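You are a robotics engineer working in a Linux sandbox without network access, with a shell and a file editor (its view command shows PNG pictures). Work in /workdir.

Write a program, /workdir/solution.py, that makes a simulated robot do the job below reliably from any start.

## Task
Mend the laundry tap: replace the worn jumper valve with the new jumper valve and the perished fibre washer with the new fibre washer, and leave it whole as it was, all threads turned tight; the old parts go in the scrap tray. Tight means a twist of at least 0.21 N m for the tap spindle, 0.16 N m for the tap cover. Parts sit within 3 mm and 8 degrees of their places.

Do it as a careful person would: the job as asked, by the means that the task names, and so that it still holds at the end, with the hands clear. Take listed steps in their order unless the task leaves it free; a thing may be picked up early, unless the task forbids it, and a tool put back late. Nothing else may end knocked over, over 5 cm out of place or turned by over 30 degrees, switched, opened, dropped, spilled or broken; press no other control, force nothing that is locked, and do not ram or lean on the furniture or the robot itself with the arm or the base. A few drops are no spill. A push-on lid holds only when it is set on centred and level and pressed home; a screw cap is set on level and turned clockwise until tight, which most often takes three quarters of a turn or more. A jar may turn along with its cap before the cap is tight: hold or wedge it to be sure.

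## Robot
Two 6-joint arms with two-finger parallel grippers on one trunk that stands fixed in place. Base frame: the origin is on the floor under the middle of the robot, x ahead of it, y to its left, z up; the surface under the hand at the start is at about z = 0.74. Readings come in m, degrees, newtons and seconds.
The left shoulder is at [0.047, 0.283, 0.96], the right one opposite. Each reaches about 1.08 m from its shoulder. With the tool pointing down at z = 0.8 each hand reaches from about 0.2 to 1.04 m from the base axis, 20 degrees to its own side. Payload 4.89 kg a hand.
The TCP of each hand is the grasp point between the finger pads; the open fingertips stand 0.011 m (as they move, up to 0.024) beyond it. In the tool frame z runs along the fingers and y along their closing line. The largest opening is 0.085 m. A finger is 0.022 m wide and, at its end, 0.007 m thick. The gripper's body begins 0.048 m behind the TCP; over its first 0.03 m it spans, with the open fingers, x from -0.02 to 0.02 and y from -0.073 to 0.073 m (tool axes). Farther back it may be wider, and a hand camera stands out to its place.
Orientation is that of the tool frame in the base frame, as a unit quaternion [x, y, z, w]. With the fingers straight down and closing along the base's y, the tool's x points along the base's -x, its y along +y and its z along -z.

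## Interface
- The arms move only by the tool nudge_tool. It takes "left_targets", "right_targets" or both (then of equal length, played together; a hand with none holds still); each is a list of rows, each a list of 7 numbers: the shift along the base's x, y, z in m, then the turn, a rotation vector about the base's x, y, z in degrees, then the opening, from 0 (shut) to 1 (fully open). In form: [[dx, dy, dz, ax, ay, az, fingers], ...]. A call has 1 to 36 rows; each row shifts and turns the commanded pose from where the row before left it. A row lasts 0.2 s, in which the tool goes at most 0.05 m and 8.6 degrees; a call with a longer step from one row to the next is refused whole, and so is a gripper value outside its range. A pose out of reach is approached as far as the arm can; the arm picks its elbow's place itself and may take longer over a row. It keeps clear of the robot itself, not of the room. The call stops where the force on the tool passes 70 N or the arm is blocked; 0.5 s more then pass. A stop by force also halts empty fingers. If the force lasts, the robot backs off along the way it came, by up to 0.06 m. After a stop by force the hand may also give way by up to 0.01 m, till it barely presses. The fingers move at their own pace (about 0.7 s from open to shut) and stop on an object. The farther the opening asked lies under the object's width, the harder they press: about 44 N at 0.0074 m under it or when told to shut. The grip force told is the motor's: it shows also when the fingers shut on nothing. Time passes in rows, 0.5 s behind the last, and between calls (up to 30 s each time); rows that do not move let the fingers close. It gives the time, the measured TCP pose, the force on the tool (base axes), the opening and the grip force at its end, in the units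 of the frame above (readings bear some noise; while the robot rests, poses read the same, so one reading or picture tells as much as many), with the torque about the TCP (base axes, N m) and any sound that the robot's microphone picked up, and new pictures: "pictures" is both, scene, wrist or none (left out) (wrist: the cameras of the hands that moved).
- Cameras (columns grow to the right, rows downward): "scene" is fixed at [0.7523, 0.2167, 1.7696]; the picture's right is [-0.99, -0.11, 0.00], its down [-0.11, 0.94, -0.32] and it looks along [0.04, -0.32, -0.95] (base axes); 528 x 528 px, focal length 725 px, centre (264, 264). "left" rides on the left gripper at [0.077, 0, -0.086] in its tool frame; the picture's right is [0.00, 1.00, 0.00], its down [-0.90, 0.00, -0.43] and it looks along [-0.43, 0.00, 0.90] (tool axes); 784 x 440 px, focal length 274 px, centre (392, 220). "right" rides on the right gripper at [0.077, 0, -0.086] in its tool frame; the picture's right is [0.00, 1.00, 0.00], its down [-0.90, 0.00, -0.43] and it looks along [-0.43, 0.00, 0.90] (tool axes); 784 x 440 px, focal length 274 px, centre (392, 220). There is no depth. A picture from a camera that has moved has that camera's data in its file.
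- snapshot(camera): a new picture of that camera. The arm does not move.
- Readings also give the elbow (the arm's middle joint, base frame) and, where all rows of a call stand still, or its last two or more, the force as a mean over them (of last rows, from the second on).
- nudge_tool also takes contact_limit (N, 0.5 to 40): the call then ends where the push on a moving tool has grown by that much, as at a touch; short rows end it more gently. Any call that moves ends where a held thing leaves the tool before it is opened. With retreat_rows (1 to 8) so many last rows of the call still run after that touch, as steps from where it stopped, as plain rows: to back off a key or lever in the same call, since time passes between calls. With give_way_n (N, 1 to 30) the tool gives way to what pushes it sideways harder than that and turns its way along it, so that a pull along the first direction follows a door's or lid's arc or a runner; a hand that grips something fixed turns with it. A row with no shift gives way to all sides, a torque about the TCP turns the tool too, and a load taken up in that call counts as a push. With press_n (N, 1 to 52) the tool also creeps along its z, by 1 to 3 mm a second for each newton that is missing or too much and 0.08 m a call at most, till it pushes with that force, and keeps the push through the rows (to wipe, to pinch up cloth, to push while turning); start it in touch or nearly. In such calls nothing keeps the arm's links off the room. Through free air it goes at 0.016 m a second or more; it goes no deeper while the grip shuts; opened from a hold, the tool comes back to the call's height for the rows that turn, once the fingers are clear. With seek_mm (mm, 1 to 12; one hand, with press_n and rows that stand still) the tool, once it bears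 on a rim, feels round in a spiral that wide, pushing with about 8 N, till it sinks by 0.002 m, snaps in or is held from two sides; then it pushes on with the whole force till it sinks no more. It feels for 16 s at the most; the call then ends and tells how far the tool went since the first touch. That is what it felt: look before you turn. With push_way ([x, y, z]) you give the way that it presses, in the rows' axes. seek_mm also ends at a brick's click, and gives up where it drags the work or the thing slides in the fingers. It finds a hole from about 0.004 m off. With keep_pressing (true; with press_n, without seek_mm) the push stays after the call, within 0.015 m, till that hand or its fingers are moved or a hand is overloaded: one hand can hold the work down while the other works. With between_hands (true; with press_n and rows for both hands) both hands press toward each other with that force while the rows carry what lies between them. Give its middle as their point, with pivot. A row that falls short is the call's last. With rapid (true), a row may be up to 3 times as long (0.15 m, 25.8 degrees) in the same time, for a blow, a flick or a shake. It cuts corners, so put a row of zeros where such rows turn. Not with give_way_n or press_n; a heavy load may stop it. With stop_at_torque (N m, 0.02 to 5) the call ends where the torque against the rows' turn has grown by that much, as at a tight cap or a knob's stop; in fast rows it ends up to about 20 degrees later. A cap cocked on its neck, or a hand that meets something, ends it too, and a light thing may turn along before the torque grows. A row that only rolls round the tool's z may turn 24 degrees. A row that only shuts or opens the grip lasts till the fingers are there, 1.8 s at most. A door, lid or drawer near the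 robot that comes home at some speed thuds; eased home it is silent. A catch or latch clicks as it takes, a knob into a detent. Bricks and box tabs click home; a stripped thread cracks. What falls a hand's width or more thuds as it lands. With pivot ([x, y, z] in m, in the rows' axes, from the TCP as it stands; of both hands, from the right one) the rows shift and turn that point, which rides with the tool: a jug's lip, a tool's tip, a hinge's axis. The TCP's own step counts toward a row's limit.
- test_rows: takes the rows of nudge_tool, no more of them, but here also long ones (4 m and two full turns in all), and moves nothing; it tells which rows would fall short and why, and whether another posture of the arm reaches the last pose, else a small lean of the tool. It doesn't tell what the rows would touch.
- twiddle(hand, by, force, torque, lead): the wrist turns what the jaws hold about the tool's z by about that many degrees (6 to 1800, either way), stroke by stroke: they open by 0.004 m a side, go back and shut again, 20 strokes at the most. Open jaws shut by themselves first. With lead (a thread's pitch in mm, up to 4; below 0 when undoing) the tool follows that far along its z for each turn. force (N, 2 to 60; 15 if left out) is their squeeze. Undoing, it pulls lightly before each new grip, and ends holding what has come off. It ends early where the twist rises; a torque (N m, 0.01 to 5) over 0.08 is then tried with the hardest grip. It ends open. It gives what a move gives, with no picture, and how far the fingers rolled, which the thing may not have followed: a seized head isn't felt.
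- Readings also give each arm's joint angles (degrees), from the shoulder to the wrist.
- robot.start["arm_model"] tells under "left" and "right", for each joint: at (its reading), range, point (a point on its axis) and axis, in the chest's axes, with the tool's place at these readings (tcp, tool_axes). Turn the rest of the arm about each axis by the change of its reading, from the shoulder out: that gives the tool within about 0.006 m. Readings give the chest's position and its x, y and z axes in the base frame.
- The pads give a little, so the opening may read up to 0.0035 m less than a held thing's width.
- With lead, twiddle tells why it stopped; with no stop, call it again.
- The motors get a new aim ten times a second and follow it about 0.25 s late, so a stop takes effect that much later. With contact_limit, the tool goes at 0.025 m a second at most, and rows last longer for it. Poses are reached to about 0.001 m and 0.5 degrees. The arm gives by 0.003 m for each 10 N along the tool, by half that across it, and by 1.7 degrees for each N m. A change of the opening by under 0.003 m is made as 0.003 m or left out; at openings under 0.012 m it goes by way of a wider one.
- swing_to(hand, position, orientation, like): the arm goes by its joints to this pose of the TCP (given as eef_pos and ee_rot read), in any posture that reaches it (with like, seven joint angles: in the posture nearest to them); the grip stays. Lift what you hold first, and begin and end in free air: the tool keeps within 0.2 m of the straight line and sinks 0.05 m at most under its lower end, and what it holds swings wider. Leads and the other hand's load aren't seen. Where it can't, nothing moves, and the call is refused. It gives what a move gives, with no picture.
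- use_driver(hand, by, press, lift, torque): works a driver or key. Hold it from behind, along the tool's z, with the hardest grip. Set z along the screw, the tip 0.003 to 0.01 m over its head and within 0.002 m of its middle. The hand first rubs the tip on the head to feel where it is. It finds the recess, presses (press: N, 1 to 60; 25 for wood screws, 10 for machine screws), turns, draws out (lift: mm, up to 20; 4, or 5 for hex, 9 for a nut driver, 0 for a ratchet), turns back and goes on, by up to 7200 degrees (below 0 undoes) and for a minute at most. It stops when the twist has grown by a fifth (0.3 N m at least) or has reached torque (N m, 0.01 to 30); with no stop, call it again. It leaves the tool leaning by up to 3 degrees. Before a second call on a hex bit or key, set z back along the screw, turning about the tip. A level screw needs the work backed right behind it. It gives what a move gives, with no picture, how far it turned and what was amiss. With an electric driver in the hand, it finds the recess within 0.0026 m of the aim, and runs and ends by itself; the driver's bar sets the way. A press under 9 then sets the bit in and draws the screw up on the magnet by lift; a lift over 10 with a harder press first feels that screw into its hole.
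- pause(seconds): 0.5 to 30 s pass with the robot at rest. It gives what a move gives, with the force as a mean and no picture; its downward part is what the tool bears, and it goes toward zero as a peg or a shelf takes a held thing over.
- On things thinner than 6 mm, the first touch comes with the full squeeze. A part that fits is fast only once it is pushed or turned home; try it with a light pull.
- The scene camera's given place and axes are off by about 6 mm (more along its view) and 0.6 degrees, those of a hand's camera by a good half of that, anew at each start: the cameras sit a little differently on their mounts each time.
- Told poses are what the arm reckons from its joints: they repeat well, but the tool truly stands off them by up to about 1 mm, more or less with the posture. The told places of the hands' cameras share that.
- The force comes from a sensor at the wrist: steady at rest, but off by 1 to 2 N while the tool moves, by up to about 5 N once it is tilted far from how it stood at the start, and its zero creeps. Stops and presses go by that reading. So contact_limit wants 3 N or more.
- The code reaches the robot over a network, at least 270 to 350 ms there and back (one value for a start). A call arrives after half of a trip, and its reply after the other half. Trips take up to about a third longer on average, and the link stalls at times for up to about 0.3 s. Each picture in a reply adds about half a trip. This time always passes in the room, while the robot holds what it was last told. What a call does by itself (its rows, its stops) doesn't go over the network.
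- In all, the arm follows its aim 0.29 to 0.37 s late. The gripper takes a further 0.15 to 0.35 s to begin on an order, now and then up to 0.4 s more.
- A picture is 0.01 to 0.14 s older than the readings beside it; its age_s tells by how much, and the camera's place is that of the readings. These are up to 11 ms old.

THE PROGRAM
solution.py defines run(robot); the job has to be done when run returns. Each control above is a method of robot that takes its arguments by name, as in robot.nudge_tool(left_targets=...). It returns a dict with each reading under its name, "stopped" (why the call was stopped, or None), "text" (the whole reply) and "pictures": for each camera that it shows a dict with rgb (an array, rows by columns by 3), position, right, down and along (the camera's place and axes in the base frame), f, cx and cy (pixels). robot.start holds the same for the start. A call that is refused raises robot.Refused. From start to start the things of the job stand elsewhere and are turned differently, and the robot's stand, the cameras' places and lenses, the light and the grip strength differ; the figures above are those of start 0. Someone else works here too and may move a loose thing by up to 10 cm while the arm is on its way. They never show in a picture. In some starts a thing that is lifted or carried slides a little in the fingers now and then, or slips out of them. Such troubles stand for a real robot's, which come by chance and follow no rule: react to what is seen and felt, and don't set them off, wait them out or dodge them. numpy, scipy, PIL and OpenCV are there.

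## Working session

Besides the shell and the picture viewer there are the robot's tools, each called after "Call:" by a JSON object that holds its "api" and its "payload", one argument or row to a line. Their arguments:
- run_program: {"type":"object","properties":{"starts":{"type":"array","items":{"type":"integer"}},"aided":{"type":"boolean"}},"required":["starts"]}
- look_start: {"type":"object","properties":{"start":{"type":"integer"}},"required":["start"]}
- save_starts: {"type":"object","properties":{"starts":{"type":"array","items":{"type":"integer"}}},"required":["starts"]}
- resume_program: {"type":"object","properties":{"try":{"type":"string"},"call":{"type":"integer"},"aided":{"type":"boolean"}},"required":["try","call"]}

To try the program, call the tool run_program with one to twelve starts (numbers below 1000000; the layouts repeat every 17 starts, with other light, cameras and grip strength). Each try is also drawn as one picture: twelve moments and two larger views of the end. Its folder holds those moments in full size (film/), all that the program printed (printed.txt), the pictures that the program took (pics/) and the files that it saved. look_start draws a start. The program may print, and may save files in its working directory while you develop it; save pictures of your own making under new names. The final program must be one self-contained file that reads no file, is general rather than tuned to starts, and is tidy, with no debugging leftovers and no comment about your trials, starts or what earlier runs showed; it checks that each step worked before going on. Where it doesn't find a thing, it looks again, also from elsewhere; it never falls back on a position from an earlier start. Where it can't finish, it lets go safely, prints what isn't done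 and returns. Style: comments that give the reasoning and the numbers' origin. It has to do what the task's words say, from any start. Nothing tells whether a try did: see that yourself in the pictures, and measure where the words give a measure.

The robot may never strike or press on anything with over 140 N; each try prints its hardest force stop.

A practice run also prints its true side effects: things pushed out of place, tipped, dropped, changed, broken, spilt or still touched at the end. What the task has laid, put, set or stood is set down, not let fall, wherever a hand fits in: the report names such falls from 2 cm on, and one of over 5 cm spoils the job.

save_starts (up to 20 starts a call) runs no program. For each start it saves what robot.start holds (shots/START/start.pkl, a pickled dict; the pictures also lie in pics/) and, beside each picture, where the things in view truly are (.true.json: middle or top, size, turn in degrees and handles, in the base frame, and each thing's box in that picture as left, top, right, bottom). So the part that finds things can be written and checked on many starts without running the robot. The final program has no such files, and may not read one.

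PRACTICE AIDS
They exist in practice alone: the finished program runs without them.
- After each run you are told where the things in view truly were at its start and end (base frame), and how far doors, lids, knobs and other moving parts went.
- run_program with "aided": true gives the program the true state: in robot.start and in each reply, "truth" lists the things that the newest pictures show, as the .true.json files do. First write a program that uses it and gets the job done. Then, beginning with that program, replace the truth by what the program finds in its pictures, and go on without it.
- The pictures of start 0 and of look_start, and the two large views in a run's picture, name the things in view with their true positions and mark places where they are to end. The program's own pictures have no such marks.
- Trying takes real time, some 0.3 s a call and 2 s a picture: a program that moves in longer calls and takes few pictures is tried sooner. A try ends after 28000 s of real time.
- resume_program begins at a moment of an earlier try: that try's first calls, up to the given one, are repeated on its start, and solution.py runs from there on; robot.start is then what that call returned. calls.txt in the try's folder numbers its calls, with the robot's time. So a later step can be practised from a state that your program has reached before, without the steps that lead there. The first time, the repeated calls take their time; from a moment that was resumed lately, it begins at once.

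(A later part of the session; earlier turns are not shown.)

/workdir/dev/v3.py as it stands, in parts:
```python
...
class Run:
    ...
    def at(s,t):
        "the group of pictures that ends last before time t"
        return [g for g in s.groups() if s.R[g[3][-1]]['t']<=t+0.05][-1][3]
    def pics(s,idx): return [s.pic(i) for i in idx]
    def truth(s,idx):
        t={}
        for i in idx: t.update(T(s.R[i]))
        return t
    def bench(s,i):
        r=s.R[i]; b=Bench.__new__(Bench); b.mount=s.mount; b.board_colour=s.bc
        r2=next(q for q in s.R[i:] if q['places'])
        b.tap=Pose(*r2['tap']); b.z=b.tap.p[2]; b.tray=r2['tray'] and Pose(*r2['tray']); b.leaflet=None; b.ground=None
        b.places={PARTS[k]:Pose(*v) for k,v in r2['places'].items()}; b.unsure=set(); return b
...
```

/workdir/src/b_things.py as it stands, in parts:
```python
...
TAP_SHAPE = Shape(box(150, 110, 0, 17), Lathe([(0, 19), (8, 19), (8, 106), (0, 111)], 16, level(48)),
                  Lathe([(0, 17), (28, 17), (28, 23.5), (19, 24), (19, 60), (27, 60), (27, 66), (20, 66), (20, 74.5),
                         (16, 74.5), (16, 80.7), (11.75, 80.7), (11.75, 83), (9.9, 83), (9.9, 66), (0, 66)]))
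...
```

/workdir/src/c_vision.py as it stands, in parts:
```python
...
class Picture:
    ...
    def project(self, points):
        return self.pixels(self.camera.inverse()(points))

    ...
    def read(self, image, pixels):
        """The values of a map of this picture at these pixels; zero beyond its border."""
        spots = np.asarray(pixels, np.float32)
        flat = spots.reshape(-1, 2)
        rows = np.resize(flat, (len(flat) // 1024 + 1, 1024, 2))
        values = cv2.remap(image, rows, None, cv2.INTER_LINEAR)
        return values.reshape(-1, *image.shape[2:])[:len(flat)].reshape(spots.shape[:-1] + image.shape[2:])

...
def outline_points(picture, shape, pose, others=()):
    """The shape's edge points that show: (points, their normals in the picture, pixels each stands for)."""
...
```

Call:
{"api": "run_program", "payload": {
  "starts": [240,241,242,243,244,245,246,247,248,249,250,251],
  "aided": true
}}

```text
start 240: the program ran to its end; ended at 1248 s after 640 calls; force stops 0; side effects: none; picture: runs/033_start240/film.png
truly, at the start (base frame, m): jumper valve middle [0.76, -0.265, 0.767], turned -115.0 degrees; fibre washer middle [0.555, -0.118, 0.76], turned -180.0 degrees; cross handle middle [0.82, -0.168, 0.875], turned -180.0 degrees; tap cover middle [0.82, -0.168, 0.838], turned 180.0 degrees; tap button middle [0.82, -0.168, 0.891], turned -180.0 degrees; tap scrap top [0.559, -0.225, 0.753], turned 163.0 degrees; scrap tray middle [0.559, -0.225, 0.76], turned 163.0 degrees; tap leaflet middle [0.748, -0.527, 0.873], turned 163.0 degrees; apricot towel middle [0.364, -0.17, 0.759], its own corners [[0.454, -0.084, 0.747], [0.271, -0.088, 0.747], [0.283, -0.265, 0.792], [0.456, -0.272, 0.747]], 30%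 lying open; towel basket middle [0.365, -0.178, 0.757], turned -180.0 degrees
truly, at the end (base frame, m): jumper valve middle [0.82, -0.169, 0.833], turned -113.0 degrees; fibre washer middle [0.82, -0.168, 0.831], turned 180.0 degrees; cross handle middle [0.821, -0.168, 0.875], turned -179.0 degrees; tap cover middle [0.82, -0.168, 0.838], turned -122.0 degrees; tap button middle [0.82, -0.168, 0.891], turned 148.0 degrees; worn jumper valve middle [0.568, -0.196, 0.771], turned -180.0 degrees; perished fibre washer middle [0.556, -0.237, 0.754], turned -150.0 degrees; tap scrap top [0.559, -0.225, 0.753], turned 163.0 degrees; scrap tray middle [0.559, -0.225, 0.76], turned 163.0 degrees; apricot towel middle [0.364, -0.17, 0.759], its own corners [[0.454, -0.084, 0.747], [0.271, -0.088, 0.747], [0.283, -0.265, 0.792], [0.456, -0.272, 0.747]], 30% lying open; towel basket middle [0.365, -0.178, 0.757], turned -180.0 degrees; tap body middle [0.839, -0.168, 0.79], turned -180.0 degrees; tap board middle [0.82, -0.193, 0.753], turned 180.0 degrees; tap leaflet middle [0.748, -0.527, 0.873], turned 163.0 degrees
Setback: forced drop of tap button
Setback: forced drop of fibre washer
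The tap is mended.

start 241: the program ran to its end; ended at 1470 s after 678 calls; force stops 0; side effects: none; picture: runs/033_start241/film.png
truly, at the start (base frame, m): jumper valve middle [0.65, -0.15, 0.767], turned -98.0 degrees; fibre washer middle [0.555, -0.068, 0.76], turned -180.0 degrees; cross handle middle [0.82, -0.118, 0.875], turned -180.0 degrees; tap spindle middle [0.82, -0.118, 0.858], turned -180.0 degrees; tap cover middle [0.82, -0.118, 0.838], turned 180.0 degrees; tap button middle [0.82, -0.118, 0.891], turned -180.0 degrees; tap scrap top [0.558, -0.198, 0.753], turned 180.0 degrees; tap leaflet middle [0.728, -0.429, 0.873], turned 177.0 degrees; scrap tray middle [0.558, -0.198, 0.76], turned 180.0 degrees
truly, at the end (base frame, m): jumper valve middle [0.821, -0.118, 0.833], turned -99.0 degrees; fibre washer middle [0.821, -0.118, 0.831], turned 166.0 degrees; cross handle middle [0.82, -0.118, 0.875], turned 90.0 degrees; tap spindle middle [0.82, -0.118, 0.858], turned -133.0 degrees; tap cover middle [0.82, -0.118, 0.838], turned -127.0 degrees; tap button middle [0.792, -0.145, 0.777], turned -180.0 degrees; worn jumper valve middle [0.557, -0.167, 0.771], turned -180.0 degrees; perished fibre washer middle [0.559, -0.21, 0.754], turned 135.0 degrees; tap scrap top [0.558, -0.198, 0.753], turned 180.0 degrees; tap body middle [0.839, -0.118, 0.79], turned 180.0 degrees; tap board middle [0.82, -0.143, 0.753], turned 180.0 degrees; tap leaflet middle [0.728, -0.429, 0.873], turned 177.0 degrees; scrap tray middle [0.558, -0.198, 0.76], turned 180.0 degrees
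 tool; the commanded pose is now the measured one
Setback: the tap button is no longer where it was
Setback: the tap button is no longer where it was
Setback: the tap button is no longer where it was
Setback: the tap button is no longer where it was
Setback: the tap button is no longer where it was
Setback: the tap button is no longer where it was
Setback: the tap button is no longer where it was
Setback: the tap button is no longer where it was
Stopped, as the tap button couldn't be brought to its place. Not done: fit the tap button; check that the worn jumper valve is in the tray; check that

start 242: the program ran to its end; ended at 1260 s after 636 calls; force stops 0; side effects: none; picture: runs/033_start242/film.png
truly, at the start (base frame, m): jumper valve middle [0.842, -0.261, 0.767], turned 52.0 degrees; fibre washer middle [0.555, -0.118, 0.76], turned -180.0 degrees; cross handle middle [0.82, -0.168, 0.875], turned -180.0 degrees; tap spindle middle [0.82, -0.168, 0.858], turned -180.0 degrees; tap cover middle [0.82, -0.168, 0.838], turned 180.0 degrees; tap button middle [0.82, -0.168, 0.891], turned -180.0 degrees; tap scrap top [0.699, -0.306, 0.753], turned 92.0 degrees; tap leaflet middle [0.694, -0.549, 0.873], turned 162.0 degrees; scrap tray middle [0.699, -0.306, 0.76], turned 92.0 degrees
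truly, at the end (base frame, m): jumper valve middle [0.82, -0.169, 0.833], turned 50.0 degrees; fibre washer middle [0.821, -0.168, 0.831], turned 179.0 degrees; cross handle middle [0.82, -0.168, 0.875], turned 180.0 degrees; tap spindle middle [0.82, -0.168, 0.858], turned -124.0 degrees; tap cover middle [0.82, -0.168, 0.838], turned -136.0 degrees; tap button middle [0.82, -0.168, 0.891], turned 180.0 degrees; worn jumper valve middle [0.73, -0.306, 0.771], turned -180.0 degrees; perished fibre washer middle [0.684, -0.31, 0.754], turned 38.0 degrees; tap scrap top [0.699, -0.306, 0.753], turned 92.0 degrees; scrap tray middle [0.699, -0.306, 0.76], turned 92.0 degrees; tap leaflet middle [0.694, -0.549, 0.873], turned 162.0 degrees; tap body middle [0.839, -0.168, 0.79], turned 180.0 degrees; tap board middle [0.82, -0.193, 0.753], turned 180.0 degrees; apricot towel middle [0.364, -0.17, 0.759], its own corners [[0.454, -0.084, 0.747], [0.271, -0.088, 0.747], [0.283, -0.265, 0.792], [0.456, -0.272, 0.747]], 30% lying open
Setback: forced drop of tap cover
Setback: forced drop of perished fibre washer
The tap is mended.

start 243: the program ran to its end; ended at 1256 s after 614 calls; force stops 0; side effects: none; picture: runs/033_start243/film.png
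truly, at the start (base frame, m): jumper valve middle [0.666, -0.131, 0.767], turned -4.0 degrees; fibre washer middle [0.555, -0.068, 0.76], turned -180.0 degrees; cross handle middle [0.82, -0.118, 0.875], turned -180.0 degrees; tap cover middle [0.82, -0.118, 0.838], turned 180.0 degrees; tap button middle [0.82, -0.118, 0.891], turned -180.0 degrees; tap scrap top [0.645, -0.246, 0.753], turned 117.0 degrees; scrap tray middle [0.645, -0.246, 0.76], turned 117.0 degrees; tap leaflet middle [0.825, -0.443, 0.873], turned 176.0 degrees
truly, at the end (base frame, m): jumper valve middle [0.82, -0.118, 0.833], turned -4.0 degrees; fibre washer middle [0.82, -0.117, 0.831], turned 180.0 degrees; cross handle middle [0.72, -0.314, 0.75], turned 118.0 degrees; tap spindle middle [0.82, -0.118, 0.858], turned -125.0 degrees; tap cover middle [0.82, -0.118, 0.838], turned -120.0 degrees; tap button middle [0.739, -0.214, 0.755], turned 180.0 degrees; worn jumper valve middle [0.672, -0.232, 0.771], turned -180.0 degrees; perished fibre washer middle [0.635, -0.251, 0.754], turned 166.0 degrees; tap scrap top [0.645, -0.246, 0.753], turned 117.0 degrees; scrap tray middle [0.645, -0.246, 0.76], turned 117.0 degrees; tap leaflet middle [0.825, -0.444, 0.873], turned 176.0 degrees; tap body middle [0.839, -0.118, 0.79], turned 180.0 degrees; tap board middle [0.82, -0.143, 0.753], turned 180.0 degrees; apricot towel middle [0.364, -0.12, 0.759], its own corners [[0.454, -0.034, 0.747], [0.271, -0.038, 0.747], [0.283, -0.215, 0.792], [0.456, -0.222, 0.747]], 30% lying open; towel basket middle [0.365, -0.128, 0.757], turned -180.0 degrees
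 fingers met something on the way to the cross handle
Setback: the fingers met something on the way to the cross handle
Setback: the fingers met something on the way to the cross handle
Setback: the fingers met something on the way to the cross handle
Setback: the fingers met something on the way to the cross handle
Setback: the fingers met something on the way to the cross handle
Setback: the fingers met something on the way to the cross handle
Stopped, as the cross handle couldn't be brought to its place. Not done: fit the cross handle; fit the tap button; check that the worn jumper valve is

start 244: the program ran to its end; ended at 1356 s after 666 calls; force stops 0; side effects: none; picture: runs/033_start244/film.png
truly, at the start (base frame, m): jumper valve middle [0.845, -0.26, 0.767], turned -13.0 degrees; fibre washer middle [0.555, -0.118, 0.76], turned -180.0 degrees; cross handle middle [0.82, -0.168, 0.875], turned -180.0 degrees; tap spindle middle [0.82, -0.168, 0.858], turned -180.0 degrees; tap cover middle [0.82, -0.168, 0.838], turned 180.0 degrees; tap button middle [0.82, -0.168, 0.891], turned -180.0 degrees; tap scrap top [0.603, -0.268, 0.753], turned 31.0 degrees; tap leaflet middle [0.809, -0.512, 0.873], turned 172.0 degrees; scrap tray middle [0.603, -0.268, 0.76], turned 31.0 degrees
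truly, at the end (base frame, m): fibre washer middle [0.821, -0.167, 0.831], turned -166.0 degrees; cross handle middle [0.82, -0.168, 0.875], turned -180.0 degrees; tap spindle middle [0.82, -0.168, 0.858], turned 175.0 degrees; tap cover middle [0.82, -0.168, 0.838], turned -123.0 degrees; tap button middle [0.82, -0.168, 0.891], turned -180.0 degrees; worn jumper valve middle [0.588, -0.243, 0.771], turned -177.0 degrees; perished fibre washer middle [0.61, -0.277, 0.754], turned 165.0 degrees; tap scrap top [0.603, -0.268, 0.753], turned 31.0 degrees; scrap tray middle [0.603, -0.268, 0.76], turned 31.0 degrees; tap body middle [0.839, -0.168, 0.79], turned 180.0 degrees; tap board middle [0.82, -0.193, 0.753], turned 180.0 degrees; tap leaflet middle [0.809, -0.512, 0.873], turned 172.0 degrees; apricot towel middle [0.364, -0.17, 0.759], its own corners [[0.454, -0.084, 0.747], [0.271, -0.088, 0.747], [0.283, -0.265, 0.792], [0.456, -0.272, 0.747]], 30% lying open; towel basket middle [0.365, -0.178, 0.757], turned -180.0 degrees
Setback: forced drop of tap spindle
Setback: no way was found to take the tap spindle and set it down
Setback: forced drop of worn jumper valve
The tap is mended.

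start 245: the program ran to its end; ended at 840 s after 392 calls; force stops 0; side effects: tap washer worn was dropped, not set down; picture: runs/033_start245/film.png
truly, at the start (base frame, m): jumper valve middle [0.567, -0.299, 0.767], turned -126.0 degrees; fibre washer middle [0.555, -0.168, 0.76], turned -180.0 degrees; cross handle middle [0.82, -0.218, 0.875], turned -180.0 degrees; tap cover middle [0.82, -0.218, 0.838], turned 180.0 degrees; tap button middle [0.82, -0.218, 0.891], turned -180.0 degrees; tap scrap top [0.654, -0.24, 0.753], turned -7.0 degrees; apricot towel middle [0.364, -0.22, 0.759], its own corners [[0.454, -0.134, 0.747], [0.271, -0.138, 0.747], [0.283, -0.315, 0.792], [0.456, -0.322, 0.747]], 30% lying open; towel basket middle [0.365, -0.228, 0.757], turned -180.0 degrees
truly, at the end (base frame, m): jumper valve middle [0.567, -0.299, 0.767], turned -126.0 degrees; fibre washer middle [0.555, -0.168, 0.76], turned -180.0 degrees; cross handle middle [0.797, -0.333, 0.759], turned -179.0 degrees; tap spindle middle [0.68, -0.347, 0.783], turned 90.0 degrees; tap cover middle [0.543, -0.239, 0.772], turned 90.0 degrees; tap button middle [0.728, -0.324, 0.755], turned -180.0 degrees; worn jumper valve middle [0.658, -0.21, 0.771], turned -180.0 degrees; perished fibre washer middle [0.748, -0.231, 0.772], turned 180.0 degrees; tap scrap top [0.654, -0.24, 0.753], turned -7.0 degrees; scrap tray middle [0.654, -0.24, 0.76], turned -7.0 degrees; tap body middle [0.839, -0.218, 0.79], turned -180.0 degrees; tap board middle [0.82, -0.243, 0.753], turned -180.0 degrees; apricot towel middle [0.364, -0.22, 0.759], its own corners [[0.454, -0.134, 0.747], [0.271, -0.138, 0.747], [0.283, -0.315, 0.792], [0.456, -0.322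, 0.747]], 30% lying open; towel basket middle [0.365, -0.228, 0.757], turned -180.0 degrees; tap leaflet middle [0.779, -0.597, 0.873], turned -166.0 degrees
k: no way was found to take the perished fibre washer and set it down
Setback: no way was found to take the perished fibre washer and set it down
Setback: no way was found to take the perished fibre washer and set it down
Setback: no way was found to take the perished fibre washer and set it down
Setback: no way was found to take the perished fibre washer and set it down
Setback: no way was found to take the perished fibre washer and set it down
Stopped, as the perished fibre washer couldn't be brought to its place. Not done: put the perished fibre washer in the tray; fit the jumper valve; fit

start 246: the program ran to its end; ended at 958 s after 458 calls; force stops 0; side effects: none; picture: runs/033_start246/film.png
truly, at the start (base frame, m): jumper valve middle [0.774, -0.243, 0.767], turned -109.0 degrees; fibre washer middle [0.555, -0.068, 0.76], turned -180.0 degrees; cross handle middle [0.82, -0.118, 0.875], turned -180.0 degrees; tap cover middle [0.82, -0.118, 0.838], turned 180.0 degrees; tap button middle [0.82, -0.118, 0.891], turned -180.0 degrees; tap scrap top [0.613, -0.231, 0.753], turned 91.0 degrees; scrap tray middle [0.613, -0.231, 0.76], turned 91.0 degrees; tap leaflet middle [0.755, -0.495, 0.873], turned -166.0 degrees; apricot towel middle [0.364, -0.12, 0.759], its own corners [[0.454, -0.034, 0.747], [0.271, -0.038, 0.747], [0.283, -0.215, 0.792], [0.456, -0.222, 0.747]], 30% lying open; towel basket middle [0.365, -0.128, 0.757], turned -180.0 degrees
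truly, at the end (base frame, m): jumper valve middle [0.795, -0.197, 0.755], turned 30.0 degrees; fibre washer middle [0.555, -0.068, 0.76], turned -180.0 degrees; cross handle middle [0.659, -0.063, 0.759], turned 0.0 degrees; tap spindle middle [0.695, -0.139, 0.783], turned 90.0 degrees; tap cover middle [0.838, -0.229, 0.772], turned 89.0 degrees; tap button middle [0.719, -0.217, 0.755], turned -180.0 degrees; worn jumper valve middle [0.643, -0.23, 0.771], turned -180.0 degrees; perished fibre washer middle [0.601, -0.23, 0.754], turned 135.0 degrees; tap scrap top [0.613, -0.231, 0.753], turned 91.0 degrees; tap body middle [0.839, -0.118, 0.79], turned -180.0 degrees; tap board middle [0.82, -0.143, 0.753], turned -180.0 degrees; scrap tray middle [0.613, -0.231, 0.76], turned 91.0 degrees; tap leaflet middle [0.755, -0.495, 0.873], turned -166.0 degrees
tool; the commanded pose is now the measured one
Setback: forced drop of jumper valve
Setback: the jumper valve is no longer where it was
Setback: the jumper valve is no longer where it was
Setback: the jumper valve is no longer where it was
Setback: the jumper valve is no longer where it was
Setback: the jumper valve is no longer where it was
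Setback: the jumper valve is no longer where it was
Setback: the jumper valve is no longer where it was
Stopped, as the jumper valve couldn't be brought to its place. Not done: fit the jumper valve; fit the fibre washer; fit the tap spindle; fit the tap

start 247: the program ran to its end; ended at 891 s after 446 calls; force stops 0; side effects: none; picture: runs/033_start247/film.png
truly, at the start (base frame, m): jumper valve middle [0.688, -0.369, 0.746], turned -163.0 degrees; fibre washer middle [0.555, -0.118, 0.76], turned 180.0 degrees; cross handle middle [0.82, -0.168, 0.875], turned -180.0 degrees; tap cover middle [0.82, -0.168, 0.838], turned 180.0 degrees; tap button middle [0.82, -0.168, 0.891], turned -180.0 degrees; tap scrap top [0.558, -0.248, 0.753], turned 180.0 degrees; scrap tray middle [0.558, -0.248, 0.76], turned 180.0 degrees; apricot towel middle [0.364, -0.17, 0.759], its own corners [[0.454, -0.084, 0.747], [0.271, -0.088, 0.747], [0.283, -0.265, 0.792], [0.456, -0.272, 0.747]], 30% lying open; tap leaflet middle [0.85, -0.515, 0.873], turned -169.0 degrees; towel basket middle [0.365, -0.178, 0.757], turned -180.0 degrees
truly, at the end (base frame, m): jumper valve middle [0.773, -0.154, 0.789], turned -38.0 degrees; fibre washer middle [0.555, -0.118, 0.76], turned -180.0 degrees; cross handle middle [0.785, -0.282, 0.759], turned -180.0 degrees; tap spindle middle [0.674, -0.297, 0.783], turned 90.0 degrees; tap cover middle [0.684, -0.211, 0.772], turned 89.0 degrees; tap button middle [0.718, -0.267, 0.755], turned 179.0 degrees; worn jumper valve middle [0.559, -0.218, 0.771], turned -180.0 degrees; perished fibre washer middle [0.558, -0.26, 0.754], turned 135.0 degrees; tap scrap top [0.558, -0.248, 0.753], turned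 180.0 degrees; scrap tray middle [0.558, -0.248, 0.76], turned 180.0 degrees; apricot towel middle [0.364, -0.17, 0.759], its own corners [[0.454, -0.084, 0.747], [0.271, -0.088, 0.747], [0.283, -0.265, 0.792], [0.456, -0.272, 0.747]], 30% lying open; towel basket middle [0.365, -0.178, 0.757], turned -180.0 degrees; tap body middle [0.839, -0.168, 0.79], turned 180.0 degrees; tap board middle [0.82, -0.193, 0.753], turned -180.0 degrees; tap leaflet middle [0.85, -0.515, 0.873], turned -169.0 degrees
Setback: stopped in row 13 (right hand): the held thing left the tool; the commanded pose is now the measured one
Setback: forced drop of jumper valve
Stopped, as the jumper valve wasn't found. Not done: fit the jumper valve; fit the fibre washer; fit the tap spindle; fit the tap cover; fit the cross

start 248: the program ran to its end; ended at 1349 s after 684 calls; force stops 0; side effects: none; picture: runs/033_start248/film.png
truly, at the start (base frame, m): jumper valve middle [0.685, -0.264, 0.767], turned 49.0 degrees; fibre washer middle [0.555, -0.118, 0.76], turned -180.0 degrees; cross handle middle [0.82, -0.168, 0.875], turned -180.0 degrees; tap cover middle [0.82, -0.168, 0.838], turned 180.0 degrees; tap button middle [0.82, -0.168, 0.891], turned -180.0 degrees; tap scrap top [0.558, -0.248, 0.753], turned 180.0 degrees; tap leaflet middle [0.703, -0.526, 0.873], turned -178.0 degrees; scrap tray middle [0.558, -0.248, 0.76], turned 180.0 degrees; apricot towel middle [0.364, -0.17, 0.759], its own corners [[0.454, -0.084, 0.747], [0.271, -0.088, 0.747], [0.283, -0.265, 0.792], [0.456, -0.272, 0.747]], 30% lying open; towel basket middle [0.365, -0.178, 0.757], turned -180.0 degrees
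truly, at the end (base frame, m): jumper valve middle [0.82, -0.169, 0.833], turned 50.0 degrees; fibre washer middle [0.82, -0.168, 0.831], turned 180.0 degrees; cross handle middle [0.821, -0.168, 0.875], turned -180.0 degrees; tap cover middle [0.82, -0.168, 0.838], turned -123.0 degrees; tap button middle [0.82, -0.168, 0.891], turned 138.0 degrees; worn jumper valve middle [0.559, -0.218, 0.771], turned -179.0 degrees; perished fibre washer middle [0.558, -0.261, 0.754], turned 150.0 degrees; tap scrap top [0.558, -0.248, 0.753], turned 180.0 degrees; scrap tray middle [0.558, -0.248, 0.76], turned 180.0 degrees; apricot towel middle [0.364, -0.17, 0.759], its own corners [[0.454, -0.084, 0.747], [0.271, -0.088, 0.747], [0.283, -0.265, 0.792], [0.456, -0.272, 0.747]], 30% lying open; towel basket middle [0.365, -0.178, 0.757], turned -180.0 degrees; tap body middle [0.839, -0.168, 0.79], turned 180.0 degrees; tap board middle [0.82, -0.193, 0.753], turned 180.0 degrees; tap leaflet middle [0.703, -0.526, 0.873], turned -178.0 degrees
Setback: forced drop of tap spindle
Setback: forced drop of tap button
The tap is mended.

start 249: the program ran to its end; ended at 1378 s after 683 calls; force stops 0; side effects: tap valve worn was dropped, not set down; picture: runs/033_start249/film.png
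truly, at the start (base frame, m): jumper valve middle [0.566, -0.011, 0.767], turned -72.0 degrees; fibre washer middle [0.555, -0.068, 0.76], turned -180.0 degrees; cross handle middle [0.82, -0.118, 0.875], turned -180.0 degrees; tap cover middle [0.82, -0.118, 0.838], turned 180.0 degrees; tap button middle [0.82, -0.118, 0.891], turned -180.0 degrees; tap scrap top [0.558, -0.198, 0.753], turned 180.0 degrees; scrap tray middle [0.558, -0.198, 0.76], turned 180.0 degrees; tap leaflet middle [0.714, -0.429, 0.873], turned 172.0 degrees; apricot towel middle [0.364, -0.12, 0.759], its own corners [[0.454, -0.034, 0.747], [0.271, -0.038, 0.747], [0.283, -0.215, 0.792], [0.456, -0.222, 0.747]], 30% lying open
truly, at the end (base frame, m): jumper valve middle [0.82, -0.118, 0.833], turned -70.0 degrees; fibre washer middle [0.82, -0.119, 0.831], turned -162.0 degrees; cross handle middle [0.82, -0.118, 0.875], turned 179.0 degrees; tap cover middle [0.82, -0.118, 0.838], turned -116.0 degrees; tap button middle [0.82, -0.118, 0.891], turned -176.0 degrees; worn jumper valve middle [0.581, -0.187, 0.759], turned -108.0 degrees; perished fibre washer middle [0.558, -0.223, 0.754], turned 120.0 degrees; tap scrap top [0.558, -0.198, 0.753], turned 180.0 degrees; scrap tray middle [0.558, -0.198, 0.76], turned 180.0 degrees; apricot towel middle [0.364, -0.12, 0.759], its own corners [[0.454, -0.034, 0.747], [0.271, -0.038, 0.747], [0.283, -0.215, 0.792], [0.456, -0.222, 0.747]], 30% lying open; towel basket middle [0.365, -0.128, 0.757], turned -180.0 degrees; tap leaflet middle [0.714, -0.429, 0.873], turned 172.0 degrees; tap body middle [0.839, -0.117, 0.79], turned -178.0 degrees; tap board middle [0.82, -0.143, 0.753], turned 180.0 degrees
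Setback: forced drop of worn jumper valve
Setback: forced drop of tap cover
The tap is mended.

start 250: the program ran to its end; ended at 1234 s after 639 calls; force stops 0; side effects: none; picture: runs/033_start250/film.png
truly, at the start (base frame, m): jumper valve middle [0.758, -0.198, 0.767], turned -165.0 degrees; fibre washer middle [0.555, -0.068, 0.76], turned -180.0 degrees; cross handle middle [0.82, -0.118, 0.875], turned -180.0 degrees; tap cover middle [0.82, -0.118, 0.838], turned 180.0 degrees; tap button middle [0.82, -0.118, 0.891], turned -180.0 degrees; tap scrap top [0.572, -0.183, 0.753], turned -169.0 degrees; scrap tray middle [0.572, -0.183, 0.76], turned -169.0 degrees; apricot towel middle [0.364, -0.12, 0.759], its own corners [[0.454, -0.034, 0.747], [0.271, -0.038, 0.747], [0.283, -0.215, 0.792], [0.456, -0.222, 0.747]], 30% lying open; tap leaflet middle [0.719, -0.455, 0.873], turned 171.0 degrees; towel basket middle [0.365, -0.128, 0.757], turned -180.0 degrees
truly, at the end (base frame, m): jumper valve middle [0.819, -0.118, 0.833], turned -166.0 degrees; fibre washer middle [0.82, -0.118, 0.831], turned 180.0 degrees; cross handle middle [0.821, -0.118, 0.875], turned -180.0 degrees; tap spindle middle [0.82, -0.118, 0.858], turned -126.0 degrees; tap cover middle [0.82, -0.118, 0.838], turned -61.0 degrees; tap button middle [0.82, -0.118, 0.891], turned -179.0 degrees; worn jumper valve middle [0.567, -0.153, 0.771], turned -178.0 degrees; perished fibre washer middle [0.574, -0.194, 0.754], turned 152.0 degrees; tap scrap top [0.572, -0.183, 0.753], turned -169.0 degrees; scrap tray middle [0.572, -0.183, 0.76], turned -169.0 degrees; tap leaflet middle [0.719, -0.455, 0.873], turned 171.0 degrees; apricot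 towel middle [0.364, -0.12, 0.759], its own corners [[0.454, -0.034, 0.747], [0.271, -0.038, 0.747], [0.283, -0.215, 0.792], [0.456, -0.222, 0.747]], 30% lying open; towel basket middle [0.365, -0.128, 0.757], turned -180.0 degrees; tap body middle [0.839, -0.118, 0.79], turned 180.0 degrees; tap board middle [0.82, -0.143, 0.753], turned 180.0 degrees
Setback: forced drop of tap cover
Setback: forced drop of cross handle
The tap is mended.

start 251: the program ran to its end; ended at 1283 s after 634 calls; force stops 0; side effects: none; picture: runs/033_start251/film.png
truly, at the start (base frame, m): jumper valve middle [0.664, -0.269, 0.767], turned 139.0 degrees; fibre washer middle [0.555, -0.068, 0.76], turned -180.0 degrees; cross handle middle [0.82, -0.118, 0.875], turned -180.0 degrees; tap cover middle [0.82, -0.118, 0.838], turned 180.0 degrees; tap button middle [0.82, -0.118, 0.891], turned -180.0 degrees; tap scrap top [0.658, -0.107, 0.753], turned -89.0 degrees; tap leaflet middle [0.696, -0.467, 0.873], turned -178.0 degrees
truly, at the end (base frame, m): jumper valve middle [0.821, -0.118, 0.833], turned 140.0 degrees; fibre washer middle [0.82, -0.119, 0.831], turned 179.0 degrees; cross handle middle [0.82, -0.118, 0.875], turned -180.0 degrees; tap cover middle [0.82, -0.118, 0.838], turned -119.0 degrees; tap button middle [0.82, -0.118, 0.891], turned -145.0 degrees; worn jumper valve middle [0.689, -0.106, 0.771], turned 180.0 degrees; perished fibre washer middle [0.647, -0.107, 0.754], turned 135.0 degrees; tap scrap top [0.658, -0.107, 0.753], turned -89.0 degrees; scrap tray middle [0.658, -0.107, 0.76], turned -89.0 degrees; tap body middle [0.839, -0.118, 0.79], turned -180.0 degrees; tap board middle [0.82, -0.143, 0.753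], turned 180.0 degrees; apricot towel middle [0.364, -0.12, 0.759], its own corners [[0.454, -0.034, 0.747], [0.271, -0.038, 0.747], [0.283, -0.215, 0.792], [0.456, -0.222, 0.747]], 30% lying open; towel basket middle [0.365, -0.128, 0.757], turned -180.0 degrees; tap leaflet middle [0.696, -0.467, 0.873], turned -178.0 degrees
Setback: forced drop of tap cover
Setback: forced drop of tap button
The tap is mended.
```

```bash
cd /workdir; show(){ echo "== $1"; awk -v p="$2" -v n=$3 '$0~p&&!f{f=1} f&&n-->0' runs/033_start$1/log.txt | grep -v "follow\|stroke" | cut -c1-170; }; show 241 "fit tap button" 24; show 243 "FORCED DROP..'cross" 26; show 245 "FORCED DROP..'peri" 22
```

```text
== 241
1203.0 ===== fit tap button
1227.1    seen? True tap button [214.13 0.73 552.12 0.58] at [-27.5 -27.2 19.3] tilt 5 yaw -1 ERR [0.8 -1.5 -1.6] true tilt 0
1227.1 found tap button at [-27.8 -26.9 17.0] tilt 0 yaw 0 ERR [1.1 -1.2 -3.8] true tilt 0 cpu 0.3
1227.1 plan grip [-35.3 -34.5 43.3] yaw -135 lean [8 -8] pitch 12 open 34 place [-93.3 -117.0 26.3] yaw 0 lean [0 12] tilt 0
1237.1    still False red tol 4 near 0 best 0
Setback: the tap button is no longer where it was
1237.1 recover [-37.8 -36.7 63.2] yaw -135 F [-0.8 -0.1 0.4] Tz -0.01 w 34.0
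1241.9    feel False [-42.3 -40.9 93.2] yaw -135 F [-0.7 0.1 -0.3] Tz -0.02 w 45.9
1255.3    seen? True tap button [211.51 0.69 552.09 0.59] at [-27.3 -27.1 18.6] tilt 5 yaw 0 ERR [1.1 -1.2 -2.2] true tilt 0
1255.3 found tap button at [-27.6 -26.7 17.0] tilt 0 yaw -0 ERR [1.3 -1.0 -3.8] true tilt 0 cpu 0.2
1255.3 plan grip [-35.2 -34.3 43.3] yaw -135 lean [8 -8] pitch 12 open 34 place [-93.3 -117.0 26.3] yaw 0 lean [0 12] tilt 0
1267.3    still False red tol 4 near 0 best 0
Setback: the tap button is no longer where it was
1267.3 recover [-38.6 -37.6 63.4] yaw -135 F [-0.3 -0.5 -0.4] Tz 0.01 w 34.3
1272.2    feel False [-42.3 -42.1 92.8] yaw -135 F [-1.0 0.2 -0.3] Tz -0.02 w 46.5
1285.7    seen? True tap button [212.00 0.74 552.97 0.59] at [-27.3 -27.2 19.3] tilt 5 yaw -0 ERR [1.0 -1.4 -1.6] true tilt 0
1285.7 found tap button at [-27.5 -26.8 17.0] tilt 0 yaw -0 ERR [1.4 -1.0 -3.8] true tilt 0 cpu 0.2
1285.7 plan grip [-35.1 -34.3 43.3] yaw -135 lean [8 -8] pitch 12 open 34 place [-93.3 -117.0 26.3] yaw 0 lean [0 12] tilt 0
1297.1    still False red tol 4 near 0 best 0
Setback: the tap button is no longer where it was
1297.1 recover [-37.9 -37.4 62.5] yaw -135 F [-0.5 0.6 -0.1] Tz -0.01 w 34.0
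1301.9    feel False [-43.1 -41.6 92.2] yaw -135 F [-0.4 -0.2 -0.1] Tz -0.01 w 45.9
1315.7    seen? True tap button [216.61 0.71 553.91 0.58] at [-27.6 -27.2 19.3] tilt 5 yaw -0 ERR [0.8 -1.5 -1.5] true tilt 0
1315.7 found tap button at [-27.8 -26.9 17.0] tilt 0 yaw 0 ERR [1.1 -1.1 -3.8] true tilt 0 cpu 0.2
== 243
 935.8 FORCED DROP ('cross handle', 'on') [-1.6 -18.6 203.3] yaw 0 F [0.2 -0.7 -0.4] Tz 0.00 w 63.6
Setback: forced drop of cross handle
 937.8 recover [-1.6 -18.6 203.3] yaw 0 F [-0.2 -0.6 -0.2] Tz 0.00 w 0.0
 941.9    feel False [-2.1 -18.3 232.3] yaw 0 F [-0.1 -0.2 -0.4] Tz 0.02 w 12.0
 956.0    seen? False cross handle [1585.47 0.01 5182.57 0.00] at [-13.9 -114.4 -1.7] tilt 1 yaw -0 ERR [86.3 81.0 7.6] true tilt 0
 956.0    seen? False cross handle [1272.11 0.01 3837.32 0.00] at [-22.5 -93.4 16.7] tilt 89 yaw 49 ERR [85.5 95.9 16.1] true tilt 0
 988.8 stock tray ('[0.645 -0.246 0.749]', -63) leaflet ('[0.830 -0.350 0.740]', -4) cpu 2.4
 988.8    seen? True cross handle [1371.45 0.37 2512.31 0.79] at [-100.7 -197.6 -9.5] tilt 4 yaw 118 ERR [-0.4 -1.2 -0.2] true tilt 0
 988.8    seen? False cross handle [947.93 0.21 1262.26 0.14] at [157.8 -21.8 -0.9] tilt 53 yaw -17 ERR [262.5 167.1 4.4] true tilt 0
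 988.8    seen? False cross handle [891.00 0.20 1019.72 0.08] at [222.0 -118.4 2.8] tilt 56 yaw 99 ERR [330.0 80.0 7.6] true tilt 0
 988.8    seen? False cross handle [393.71 0.24 487.61 0.85] at [-206.5 -252.6 4.1] tilt 72 yaw 52 ERR [-97.1 -59.1 6.6] true tilt 0
1028.5    seen? True cross handle [1265.41 0.42 3107.58 0.71] at [-100.6 -196.8 -12.2] tilt 2 yaw 118 ERR [-0.1 -1.1 -2.9] true tilt 0
1028.5    seen? True cross handle [1265.41 0.42 3107.58 0.71] at [-100.6 -196.8 -12.2] tilt 2 yaw 118 ERR [-0.1 -1.1 -2.9] true tilt 0
1028.5 found cross handle at [-100.6 -196.8 -12.2] tilt 2 yaw 118 ERR [-0.1 -1.1 -2.9] true tilt 0 cpu 52.8
1028.5 plan grip [-105.6 -185.6 11.1] yaw -61 lean [-22 -9] pitch -24 open 74 place [-173.4 54.0 23.3] yaw 0 lean [0 -24] tilt 0
1043.6    still True chrome tol 4 near 145 best 145
1046.4    feel True [-107.4 -182.2 19.5] yaw -61 F [-0.5 -2.3 1.1] Tz 0.10 w 74.0
Setback: the fingers met something on the way to the cross handle
1046.4 recover [-107.4 -182.2 19.5] yaw -61 F [-0.5 -2.3 1.1] Tz 0.10 w 74.0
1050.2    feel False [-111.8 -170.9 47.3] yaw -61 F [-0.1 -2.7 0.1] Tz 0.07 w 84.8
1063.5    seen? True cross handle [1267.86 0.42 3111.60 0.73] at [-100.5 -196.7 -12.4] tilt 2 yaw 119 ERR [-0.0 -1.1 -3.1] true tilt 0
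1063.5 found cross handle at [-100.2 -196.8 -9.0] tilt 0 yaw 119 ERR [-0.0 -1.2 0.3] true tilt 0 cpu 0.4
1063.5 plan grip [-107.0 -184.5 13.5] yaw 119 lean [-26 -15] pitch 30 open 74 place [0.0 -114.0 22.5] yaw 0 lean [0 30] tilt 0
1071.7    still True chrome tol 4 near 335 best 335
1078.0    feel True [-108.3 -181.8 18.2] yaw 119 F [0.0 -3.1 0.8] Tz 0.12 w 74.0
Setback: the fingers met something on the way to the cross handle
== 245
 470.6 FORCED DROP ('perished fibre washer', 'off') [-71.6 -13.4 203.2] yaw -0 F [-0.2 0.6 -0.1] Tz 0.00 w 43.2
Setback: forced drop of perished fibre washer
 472.4 recover [-71.6 -13.4 203.2] yaw 0 F [-0.6 0.4 0.0] Tz 0.00 w 0.0
 476.6    feel False [-71.7 -13.4 232.2] yaw -0 F [0.2 0.2 -0.7] Tz -0.01 w 12.0
 490.8    seen? False perished fibre washer [1217.36 0.24 4602.60 0.02] at [-0.4 0.3 80.8] tilt 8 yaw -1 ERR [72.1 12.7 59.1] true tilt 0
 490.8    seen? False perished fibre washer [909.06 0.23 2771.97 0.01] at [-10.8 -1.5 89.4] tilt 71 yaw -179 ERR [60.2 10.6 66.7] true tilt 0
 513.5 stock tray ('[0.654 -0.240 0.749]', -7) leaflet ('[0.746 -0.507 0.740]', 14) cpu 2.5
 513.5    seen? True perished fibre washer [829.28 0.36 857.54 0.40] at [228.5 -115.2 7.9] tilt 32 yaw 150 ERR [300.1 -102.6 -14.0] true tilt 0
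 513.5    seen? True perished fibre washer [678.29 0.43 886.27 0.41] at [160.1 -26.2 -0.1] tilt 3 yaw -0 ERR [232.3 -14.0 -21.8] true tilt 0
 513.5    seen? False perished fibre washer [1053.90 0.54 1941.94 0.96] at [-72.5 -13.5 24.5] tilt 7 yaw -58 ERR [-0.0 -1.2 2.8] true tilt 0
 513.5    seen? False perished fibre washer [624.06 0.37 738.07 0.12] at [-368.6 -15.3 30.3] tilt 70 yaw 133 ERR [-297.3 -2.1 7.6] true tilt 0
 528.8    seen? False perished fibre washer [752.37 0.45 1549.50 0.11] at [160.3 -25.9 -1.2] tilt 21 yaw 1 ERR [232.6 -14.2 -23.0] true tilt 0
 528.8    seen? False perished fibre washer [769.28 0.49 1540.91 0.18] at [161.9 -25.5 -1.8] tilt 19 yaw -61 ERR [234.5 -13.6 -23.6] true tilt 0
 537.7    seen? False perished fibre washer [850.13 0.27 1566.46 0.42] at [227.0 -115.2 10.8] tilt 32 yaw 150 ERR [298.5 -102.7 -11.1] true tilt 0
 537.7    seen? True perished fibre washer [829.08 0.34 1472.57 0.55] at [231.7 -114.0 7.4] tilt 27 yaw -120 ERR [303.8 -102.3 -14.4] true tilt 0
 537.7 found perished fibre washer at [231.7 -114.0 7.4] tilt 27 yaw -120 ERR [303.8 -102.3 -14.4] true tilt 0 cpu 9.3
 547.9 tray [-165.6 -21.5 -0.0] -7 [0.7 -0.2 -11.2]
Setback: no way was found to take the perished fibre washer and set it down
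 547.9 recover [-157.0 -3.5 110.0] yaw -120 F [-0.9 -0.2 -0.1] Tz 0.00 w 85.2
 582.1    feel False [-157.3 -3.5 139.9] yaw -120 F [0.0 0.2 -1.3] Tz -0.02 w 85.2
 595.4    seen? False perished fibre washer [822.74 0.31 1463.46 0.43] at [232.8 -114.8 5.9] tilt 31 yaw -121 ERR [304.8 -103.2 -16.1] true tilt 0
```

```bash
cd /workdir; show(){ echo "== $1"; awk -v p="$2" -v n=$3 '$0~p&&!f{f=1} f&&n-->0' runs/033_start$1/log.txt | grep -v "follow\|stroke" | cut -c1-170; }; show 246 "FORCED DROP..'jumper" 20; show 247 "FORCED DROP..'jumper" 46 | grep -v "False"; show 244 "FORCED DROP..'tap sp" 24; grep -h "FORCED" runs/033*/log.txt | cut -c1-80
```

```text
== 246
 712.7 FORCED DROP ('jumper valve', 'on') [-12.7 -34.1 203.1] yaw -0 F [-0.4 -0.2 0.4] Tz 0.01 w 10.9
Setback: forced drop of jumper valve
 714.0 recover [-12.7 -34.1 203.1] yaw -0 F [-0.3 -0.1 0.4] Tz 0.00 w 0.0
 718.1    feel False [-12.9 -34.2 232.7] yaw -0 F [0.1 -0.3 -1.1] Tz 0.00 w 12.0
 732.2    seen? False jumper valve [565.52 0.02 1554.31 0.00] at [-46.0 -125.1 -0.1] tilt 1 yaw 0 ERR [-21.7 -45.7 11.6] true tilt 101
 732.2    seen? False jumper valve [550.47 0.19 1580.20 0.08] at [-29.5 -92.3 7.6] tilt 73 yaw -98 ERR [-6.9 -29.7 6.8] true tilt 101
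 755.8 stock tray ('[0.613 -0.230 0.749]', -89) leaflet ('[0.738 -0.402 0.740]', 14) cpu 2.5
 755.8    seen? True jumper valve [388.24 0.57 720.04 0.51] at [-30.4 -96.5 4.8] tilt 92 yaw -158 ERR [-1.6 0.4 -2.1] true tilt 101
 755.8    seen? False jumper valve [278.55 0.52 415.46 0.06] at [155.9 -24.9 14.5] tilt 142 yaw -180 ERR [191.6 54.7 -5.7] true tilt 101
 755.8    seen? False jumper valve [324.17 0.32 322.76 0.00] at [239.2 -119.6 3.5] tilt 56 yaw 158 ERR [250.4 -33.9 7.4] true tilt 101
 755.8    seen? False jumper valve [210.40 0.21 172.59 0.91] at [-400.2 94.5 0.4] tilt 73 yaw -24 ERR [-359.2 168.9 -0.6] true tilt 101
 772.6    seen? True jumper valve [465.09 0.45 1213.98 0.58] at [-30.3 -96.5 7.5] tilt 94 yaw -158 ERR [-1.4 0.2 0.0] true tilt 101
 772.6    seen? True jumper valve [461.30 0.52 1246.07 0.57] at [-30.0 -95.5 9.5] tilt 102 yaw -112 ERR [-1.0 0.9 -0.3] true tilt 101
 772.6 found jumper valve at [-30.0 -95.5 9.7] tilt 101 yaw -104 ERR [-1.1 1.0 0.2] true tilt 101 cpu 11.1
 772.6 plan grip [-24.8 -74.7 27.0] yaw -104 lean [-28 7] pitch 72 open 22 place [-218.0 66.4 23.5] yaw -90 lean [60 0] tilt 12
 780.1    still False brass tol 4 near 0 best 0
Setback: the jumper valve is no longer where it was
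 780.1 recover [-22.1 -63.7 48.2] yaw -104 F [-1.7 1.3 1.4] Tz 0.12 w 21.6
 784.9    feel False [-18.8 -49.0 74.2] yaw -104 F [-1.7 0.0 -0.2] Tz 0.05 w 33.5
 799.1    seen? True jumper valve [461.77 0.46 1244.76 0.53] at [-30.3 -95.5 9.8] tilt 101 yaw -114 ERR [-1.4 1.0 0.2] true tilt 101
== 247
 677.0 FORCED DROP ('jumper valve', 'on') [-47.3 14.5 203.3] yaw 0 F [-0.1 0.2 -0.6] Tz -0.02 w 10.8
Setback: forced drop of jumper valve
 678.6 recover [-47.3 14.5 203.3] yaw 0 F [0.2 0.3 -0.5] Tz -0.01 w 0.0
 721.4 stock tray ('[0.557 -0.248 0.749]', 0) leaflet ('[0.826 -0.422 0.740]', 10) cpu 2.7
 721.4    seen? True jumper valve [199.11 0.30 630.59 0.93] at [-307.8 -31.7 9.3] tilt 109 yaw 177 ERR [-243.7 -45.3 -36.2] true tilt 0
 770.6 stock tray ('[0.557 -0.249 0.749]', -1) leaflet ('[0.826 -0.426 0.740]', 10) cpu 2.7
 770.6    seen? True jumper valve [204.41 0.30 152.80 0.33] at [-473.2 84.6 16.4] tilt 123 yaw -22 ERR [-439.4 76.8 -32.8] true tilt 0
 784.3    seen? True jumper valve [244.98 0.29 465.47 1.00] at [-304.6 -34.4 16.4] tilt 116 yaw 179 ERR [-241.5 -46.8 -31.0] true tilt 0
 784.3    seen? True jumper valve [63.45 0.63 123.42 1.00] at [-218.5 -58.3 -0.8] tilt 90 yaw -3 ERR [-189.1 -71.3 -40.4] true tilt 0
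 841.4 stock tray ('[0.560 -0.249 0.750]', 0) leaflet ('[0.826 -0.424 0.740]', 10) cpu 2.7
== 244
 371.6 FORCED DROP ('tap spindle', 'off') [-31.7 2.1 203.1] yaw 150 F [0.5 0.3 -0.1] Tz 0.00 w 34.0
Setback: forced drop of tap spindle
 373.4 recover [-31.7 2.1 203.1] yaw 150 F [0.6 0.7 0.1] Tz 0.00 w 0.0
 377.5    feel False [-31.1 2.2 232.7] yaw 150 F [0.9 0.6 0.1] Tz -0.02 w 12.0
 390.7    seen? False tap spindle [1582.24 0.07 6289.42 0.18] at [0.0 -0.1 75.6] tilt 1 yaw 3 ERR [236.1 -63.3 93.9] true tilt 90
 390.7    seen? False tap spindle [1379.15 0.10 5656.93 0.47] at [4.1 10.4 72.8] tilt 52 yaw -99 ERR [220.6 -72.2 77.9] true tilt 90
 420.2 stock tray ('[0.602 -0.268 0.748]', 31) leaflet ('[0.815 -0.418 0.739]', -8) cpu 2.6
 420.2    seen? True tap spindle [999.31 0.40 2126.67 0.67] at [-230.5 30.9 12.3] tilt 87 yaw 175 ERR [-1.5 0.6 -1.8] true tilt 90
 420.2    seen? False tap spindle [759.04 0.22 1072.70 0.14] at [169.2 -26.2 -9.7] tilt 35 yaw -127 ERR [385.0 -89.7 2.3] true tilt 90
 420.2    seen? False tap spindle [742.75 0.25 1082.18 0.12] at [210.7 -111.2 24.2] tilt 134 yaw 144 ERR [469.5 -181.4 -15.3] true tilt 90
 444.0    seen? True tap spindle [1348.81 0.48 4988.29 0.79] at [-230.0 31.3 14.6] tilt 89 yaw -177 ERR [-0.5 1.1 -0.5] true tilt 90
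 444.0    seen? True tap spindle [1348.81 0.48 4988.29 0.79] at [-230.0 31.3 14.6] tilt 89 yaw -177 ERR [-0.5 1.1 -0.5] true tilt 90
 444.0 found tap spindle at [-230.0 31.3 14.6] tilt 89 yaw -177 ERR [-0.5 1.1 -0.5] true tilt 90 cpu 27.3
Setback: no way was found to take the tap spindle and set it down
 444.0 recover [-227.2 82.1 109.9] yaw -120 F [0.0 0.3 0.2] Tz -0.03 w 85.2
 478.3    feel False [-226.1 82.0 139.5] yaw -120 F [0.1 0.4 0.4] Tz -0.05 w 85.2
 490.7    seen? True tap spindle [1352.65 0.51 4988.78 0.80] at [-229.8 31.4 14.4] tilt 89 yaw -177 ERR [-0.4 1.2 -0.7] true tilt 90
 490.7 found tap spindle at [-229.0 31.3 14.5] tilt 90 yaw 162 ERR [-0.1 1.1 -1.2] true tilt 90 cpu 0.3
 490.7 plan grip [-221.0 49.4 34.1] yaw -79 lean [-6 29] pitch 90 open 45 place [-149.1 41.6 39.4] yaw -60 lean [0 0] tilt 90
 506.0    still True brass tol 4 near 260 best 260
 508.9    feel False [-221.2 50.1 34.6] yaw -78 F [1.5 -0.5 1.3] Tz -0.03 w 45.2
 514.6    closed [-220.8 48.8 33.9] yaw -79 F [1.3 -0.1 1.3] Tz -0.02 w 29.2
 517.0    feel False [-220.5 48.9 59.5] yaw -79 F [1.6 -0.7 -0.5] Tz -0.07 w 29.2
 114.2 FORCED DROP ('tap button', 'off') [0.2 -0.2 202.9] yaw -0 F [0.7 0.4 0.1]
 690.9 FORCED DROP ('fibre washer', 'on') [-188.1 35.6 202.8] yaw 30 F [0.2 0.3 
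 112.5 FORCED DROP ('tap button', 'off') [-28.2 -27.1 202.8] yaw 0 F [-0.1 0.2 0
 204.0 FORCED DROP ('cross handle', 'off') [-70.4 -79.2 202.4] yaw -0 F [-0.5 0.
 267.8 FORCED DROP ('tap cover', 'off') [-131.0 17.7 124.3] yaw -0 F [0.4 -1.1 1
 555.4 FORCED DROP ('perished fibre washer', 'off') [-26.4 -27.4 203.1] yaw -0 F
 370.9 FORCED DROP ('tap spindle', 'off') [-122.5 29.8 179.4] yaw -0 F [0.0 -0.1
 935.8 FORCED DROP ('cross handle', 'on') [-1.6 -18.6 203.3] yaw 0 F [0.2 -0.7 -
 371.6 FORCED DROP ('tap spindle', 'off') [-31.7 2.1 203.1] yaw 150 F [0.5 0.3 -
 635.0 FORCED DROP ('worn jumper valve', 'off') [-86.1 -27.5 202.8] yaw -0 F [0.
 470.6 FORCED DROP ('perished fibre washer', 'off') [-71.6 -13.4 203.2] yaw -0 F
 153.3 FORCED DROP ('cross handle', 'off') [-40.0 -1.8 202.6] yaw -0 F [0.3 -0.1
 712.7 FORCED DROP ('jumper valve', 'on') [-12.7 -34.1 203.1] yaw -0 F [-0.4 -0.
 677.0 FORCED DROP ('jumper valve', 'on') [-47.3 14.5 203.3] yaw 0 F [-0.1 0.2 -
 661.0 FORCED DROP ('tap spindle', 'on') [-66.1 -50.7 203.0] yaw 150 F [0.1 0.0 
1209.0 FORCED DROP ('tap button', 'on') [-75.1 -85.7 203.0] yaw -0 F [0.1 -0.3 -
 437.2 FORCED DROP ('worn jumper valve', 'off') [-262.2 -49.5 195.0] yaw 0 F [0.
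 855.4 FORCED DROP ('tap cover', 'on') [-0.2 -0.1 202.6] yaw 150 F [-0.4 -0.3 0.
 757.5 FORCED DROP ('tap cover', 'on') [-7.8 -88.2 203.0] yaw 0 F [0.1 0.3 0.7] 
 964.9 FORCED DROP ('cross handle', 'on') [-120.9 -40.2 203.1] yaw -0 F [-0.1 -0
 279.4 FORCED DROP ('tap cover', 'off') [-184.9 -92.6 96.9] yaw 0 F [0.1 0.4 0.8
1058.2 FORCED DROP ('tap button', 'on') [-61.1 -59.1 202.4] yaw -0 F [-0.3 -0.6 
```

```bash
cd /workdir; cat > /tmp/t7.py <<'E'
exec(open('/workdir/dev/v3.py').read())
r=Run('033_start246'); idx=r.at(773); b=r.bench(idx[0]); P=r.pics(idx)
ims=[]
for p in P:
    im=cv2.resize(p.rgb,None,fx=1.6,fy=1.6,interpolation=cv2.INTER_CUBIC)
    pts,n,l=outline_points(p,TAP_SHAPE,b.tap)
    for q in (p.project(b.tap(pts))+0.5)*1.6-0.5: cv2.circle(im,(int(q[0]*8),int(q[1]*8)),6,(255,0,255),-1,cv2.LINE_AA,3)
    ims.append(im)
Image.fromarray(np.vstack(ims[:2])).save('/tmp/m.png')
print(r.truth(idx).get('tap body'),r.truth(idx).get('tap board'))
E
python /tmp/t7.py
```

```text
{'name': 'tap body', 'centre': [0.839, -0.118, 0.79], 'size': [0.188, 0.11, 0.083], 'yaw': -180.0, 'tilt': 0, 'foot_top_z': [0.749, 0.832]} {'name': 'tap board', 'centre': [0.82, -0.143, 0.753], 'size': [0.64, 0.28, 0.027], 'yaw': -180.0, 'tilt': 0, 'foot_top_z': [0.74, 0.767]}
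```

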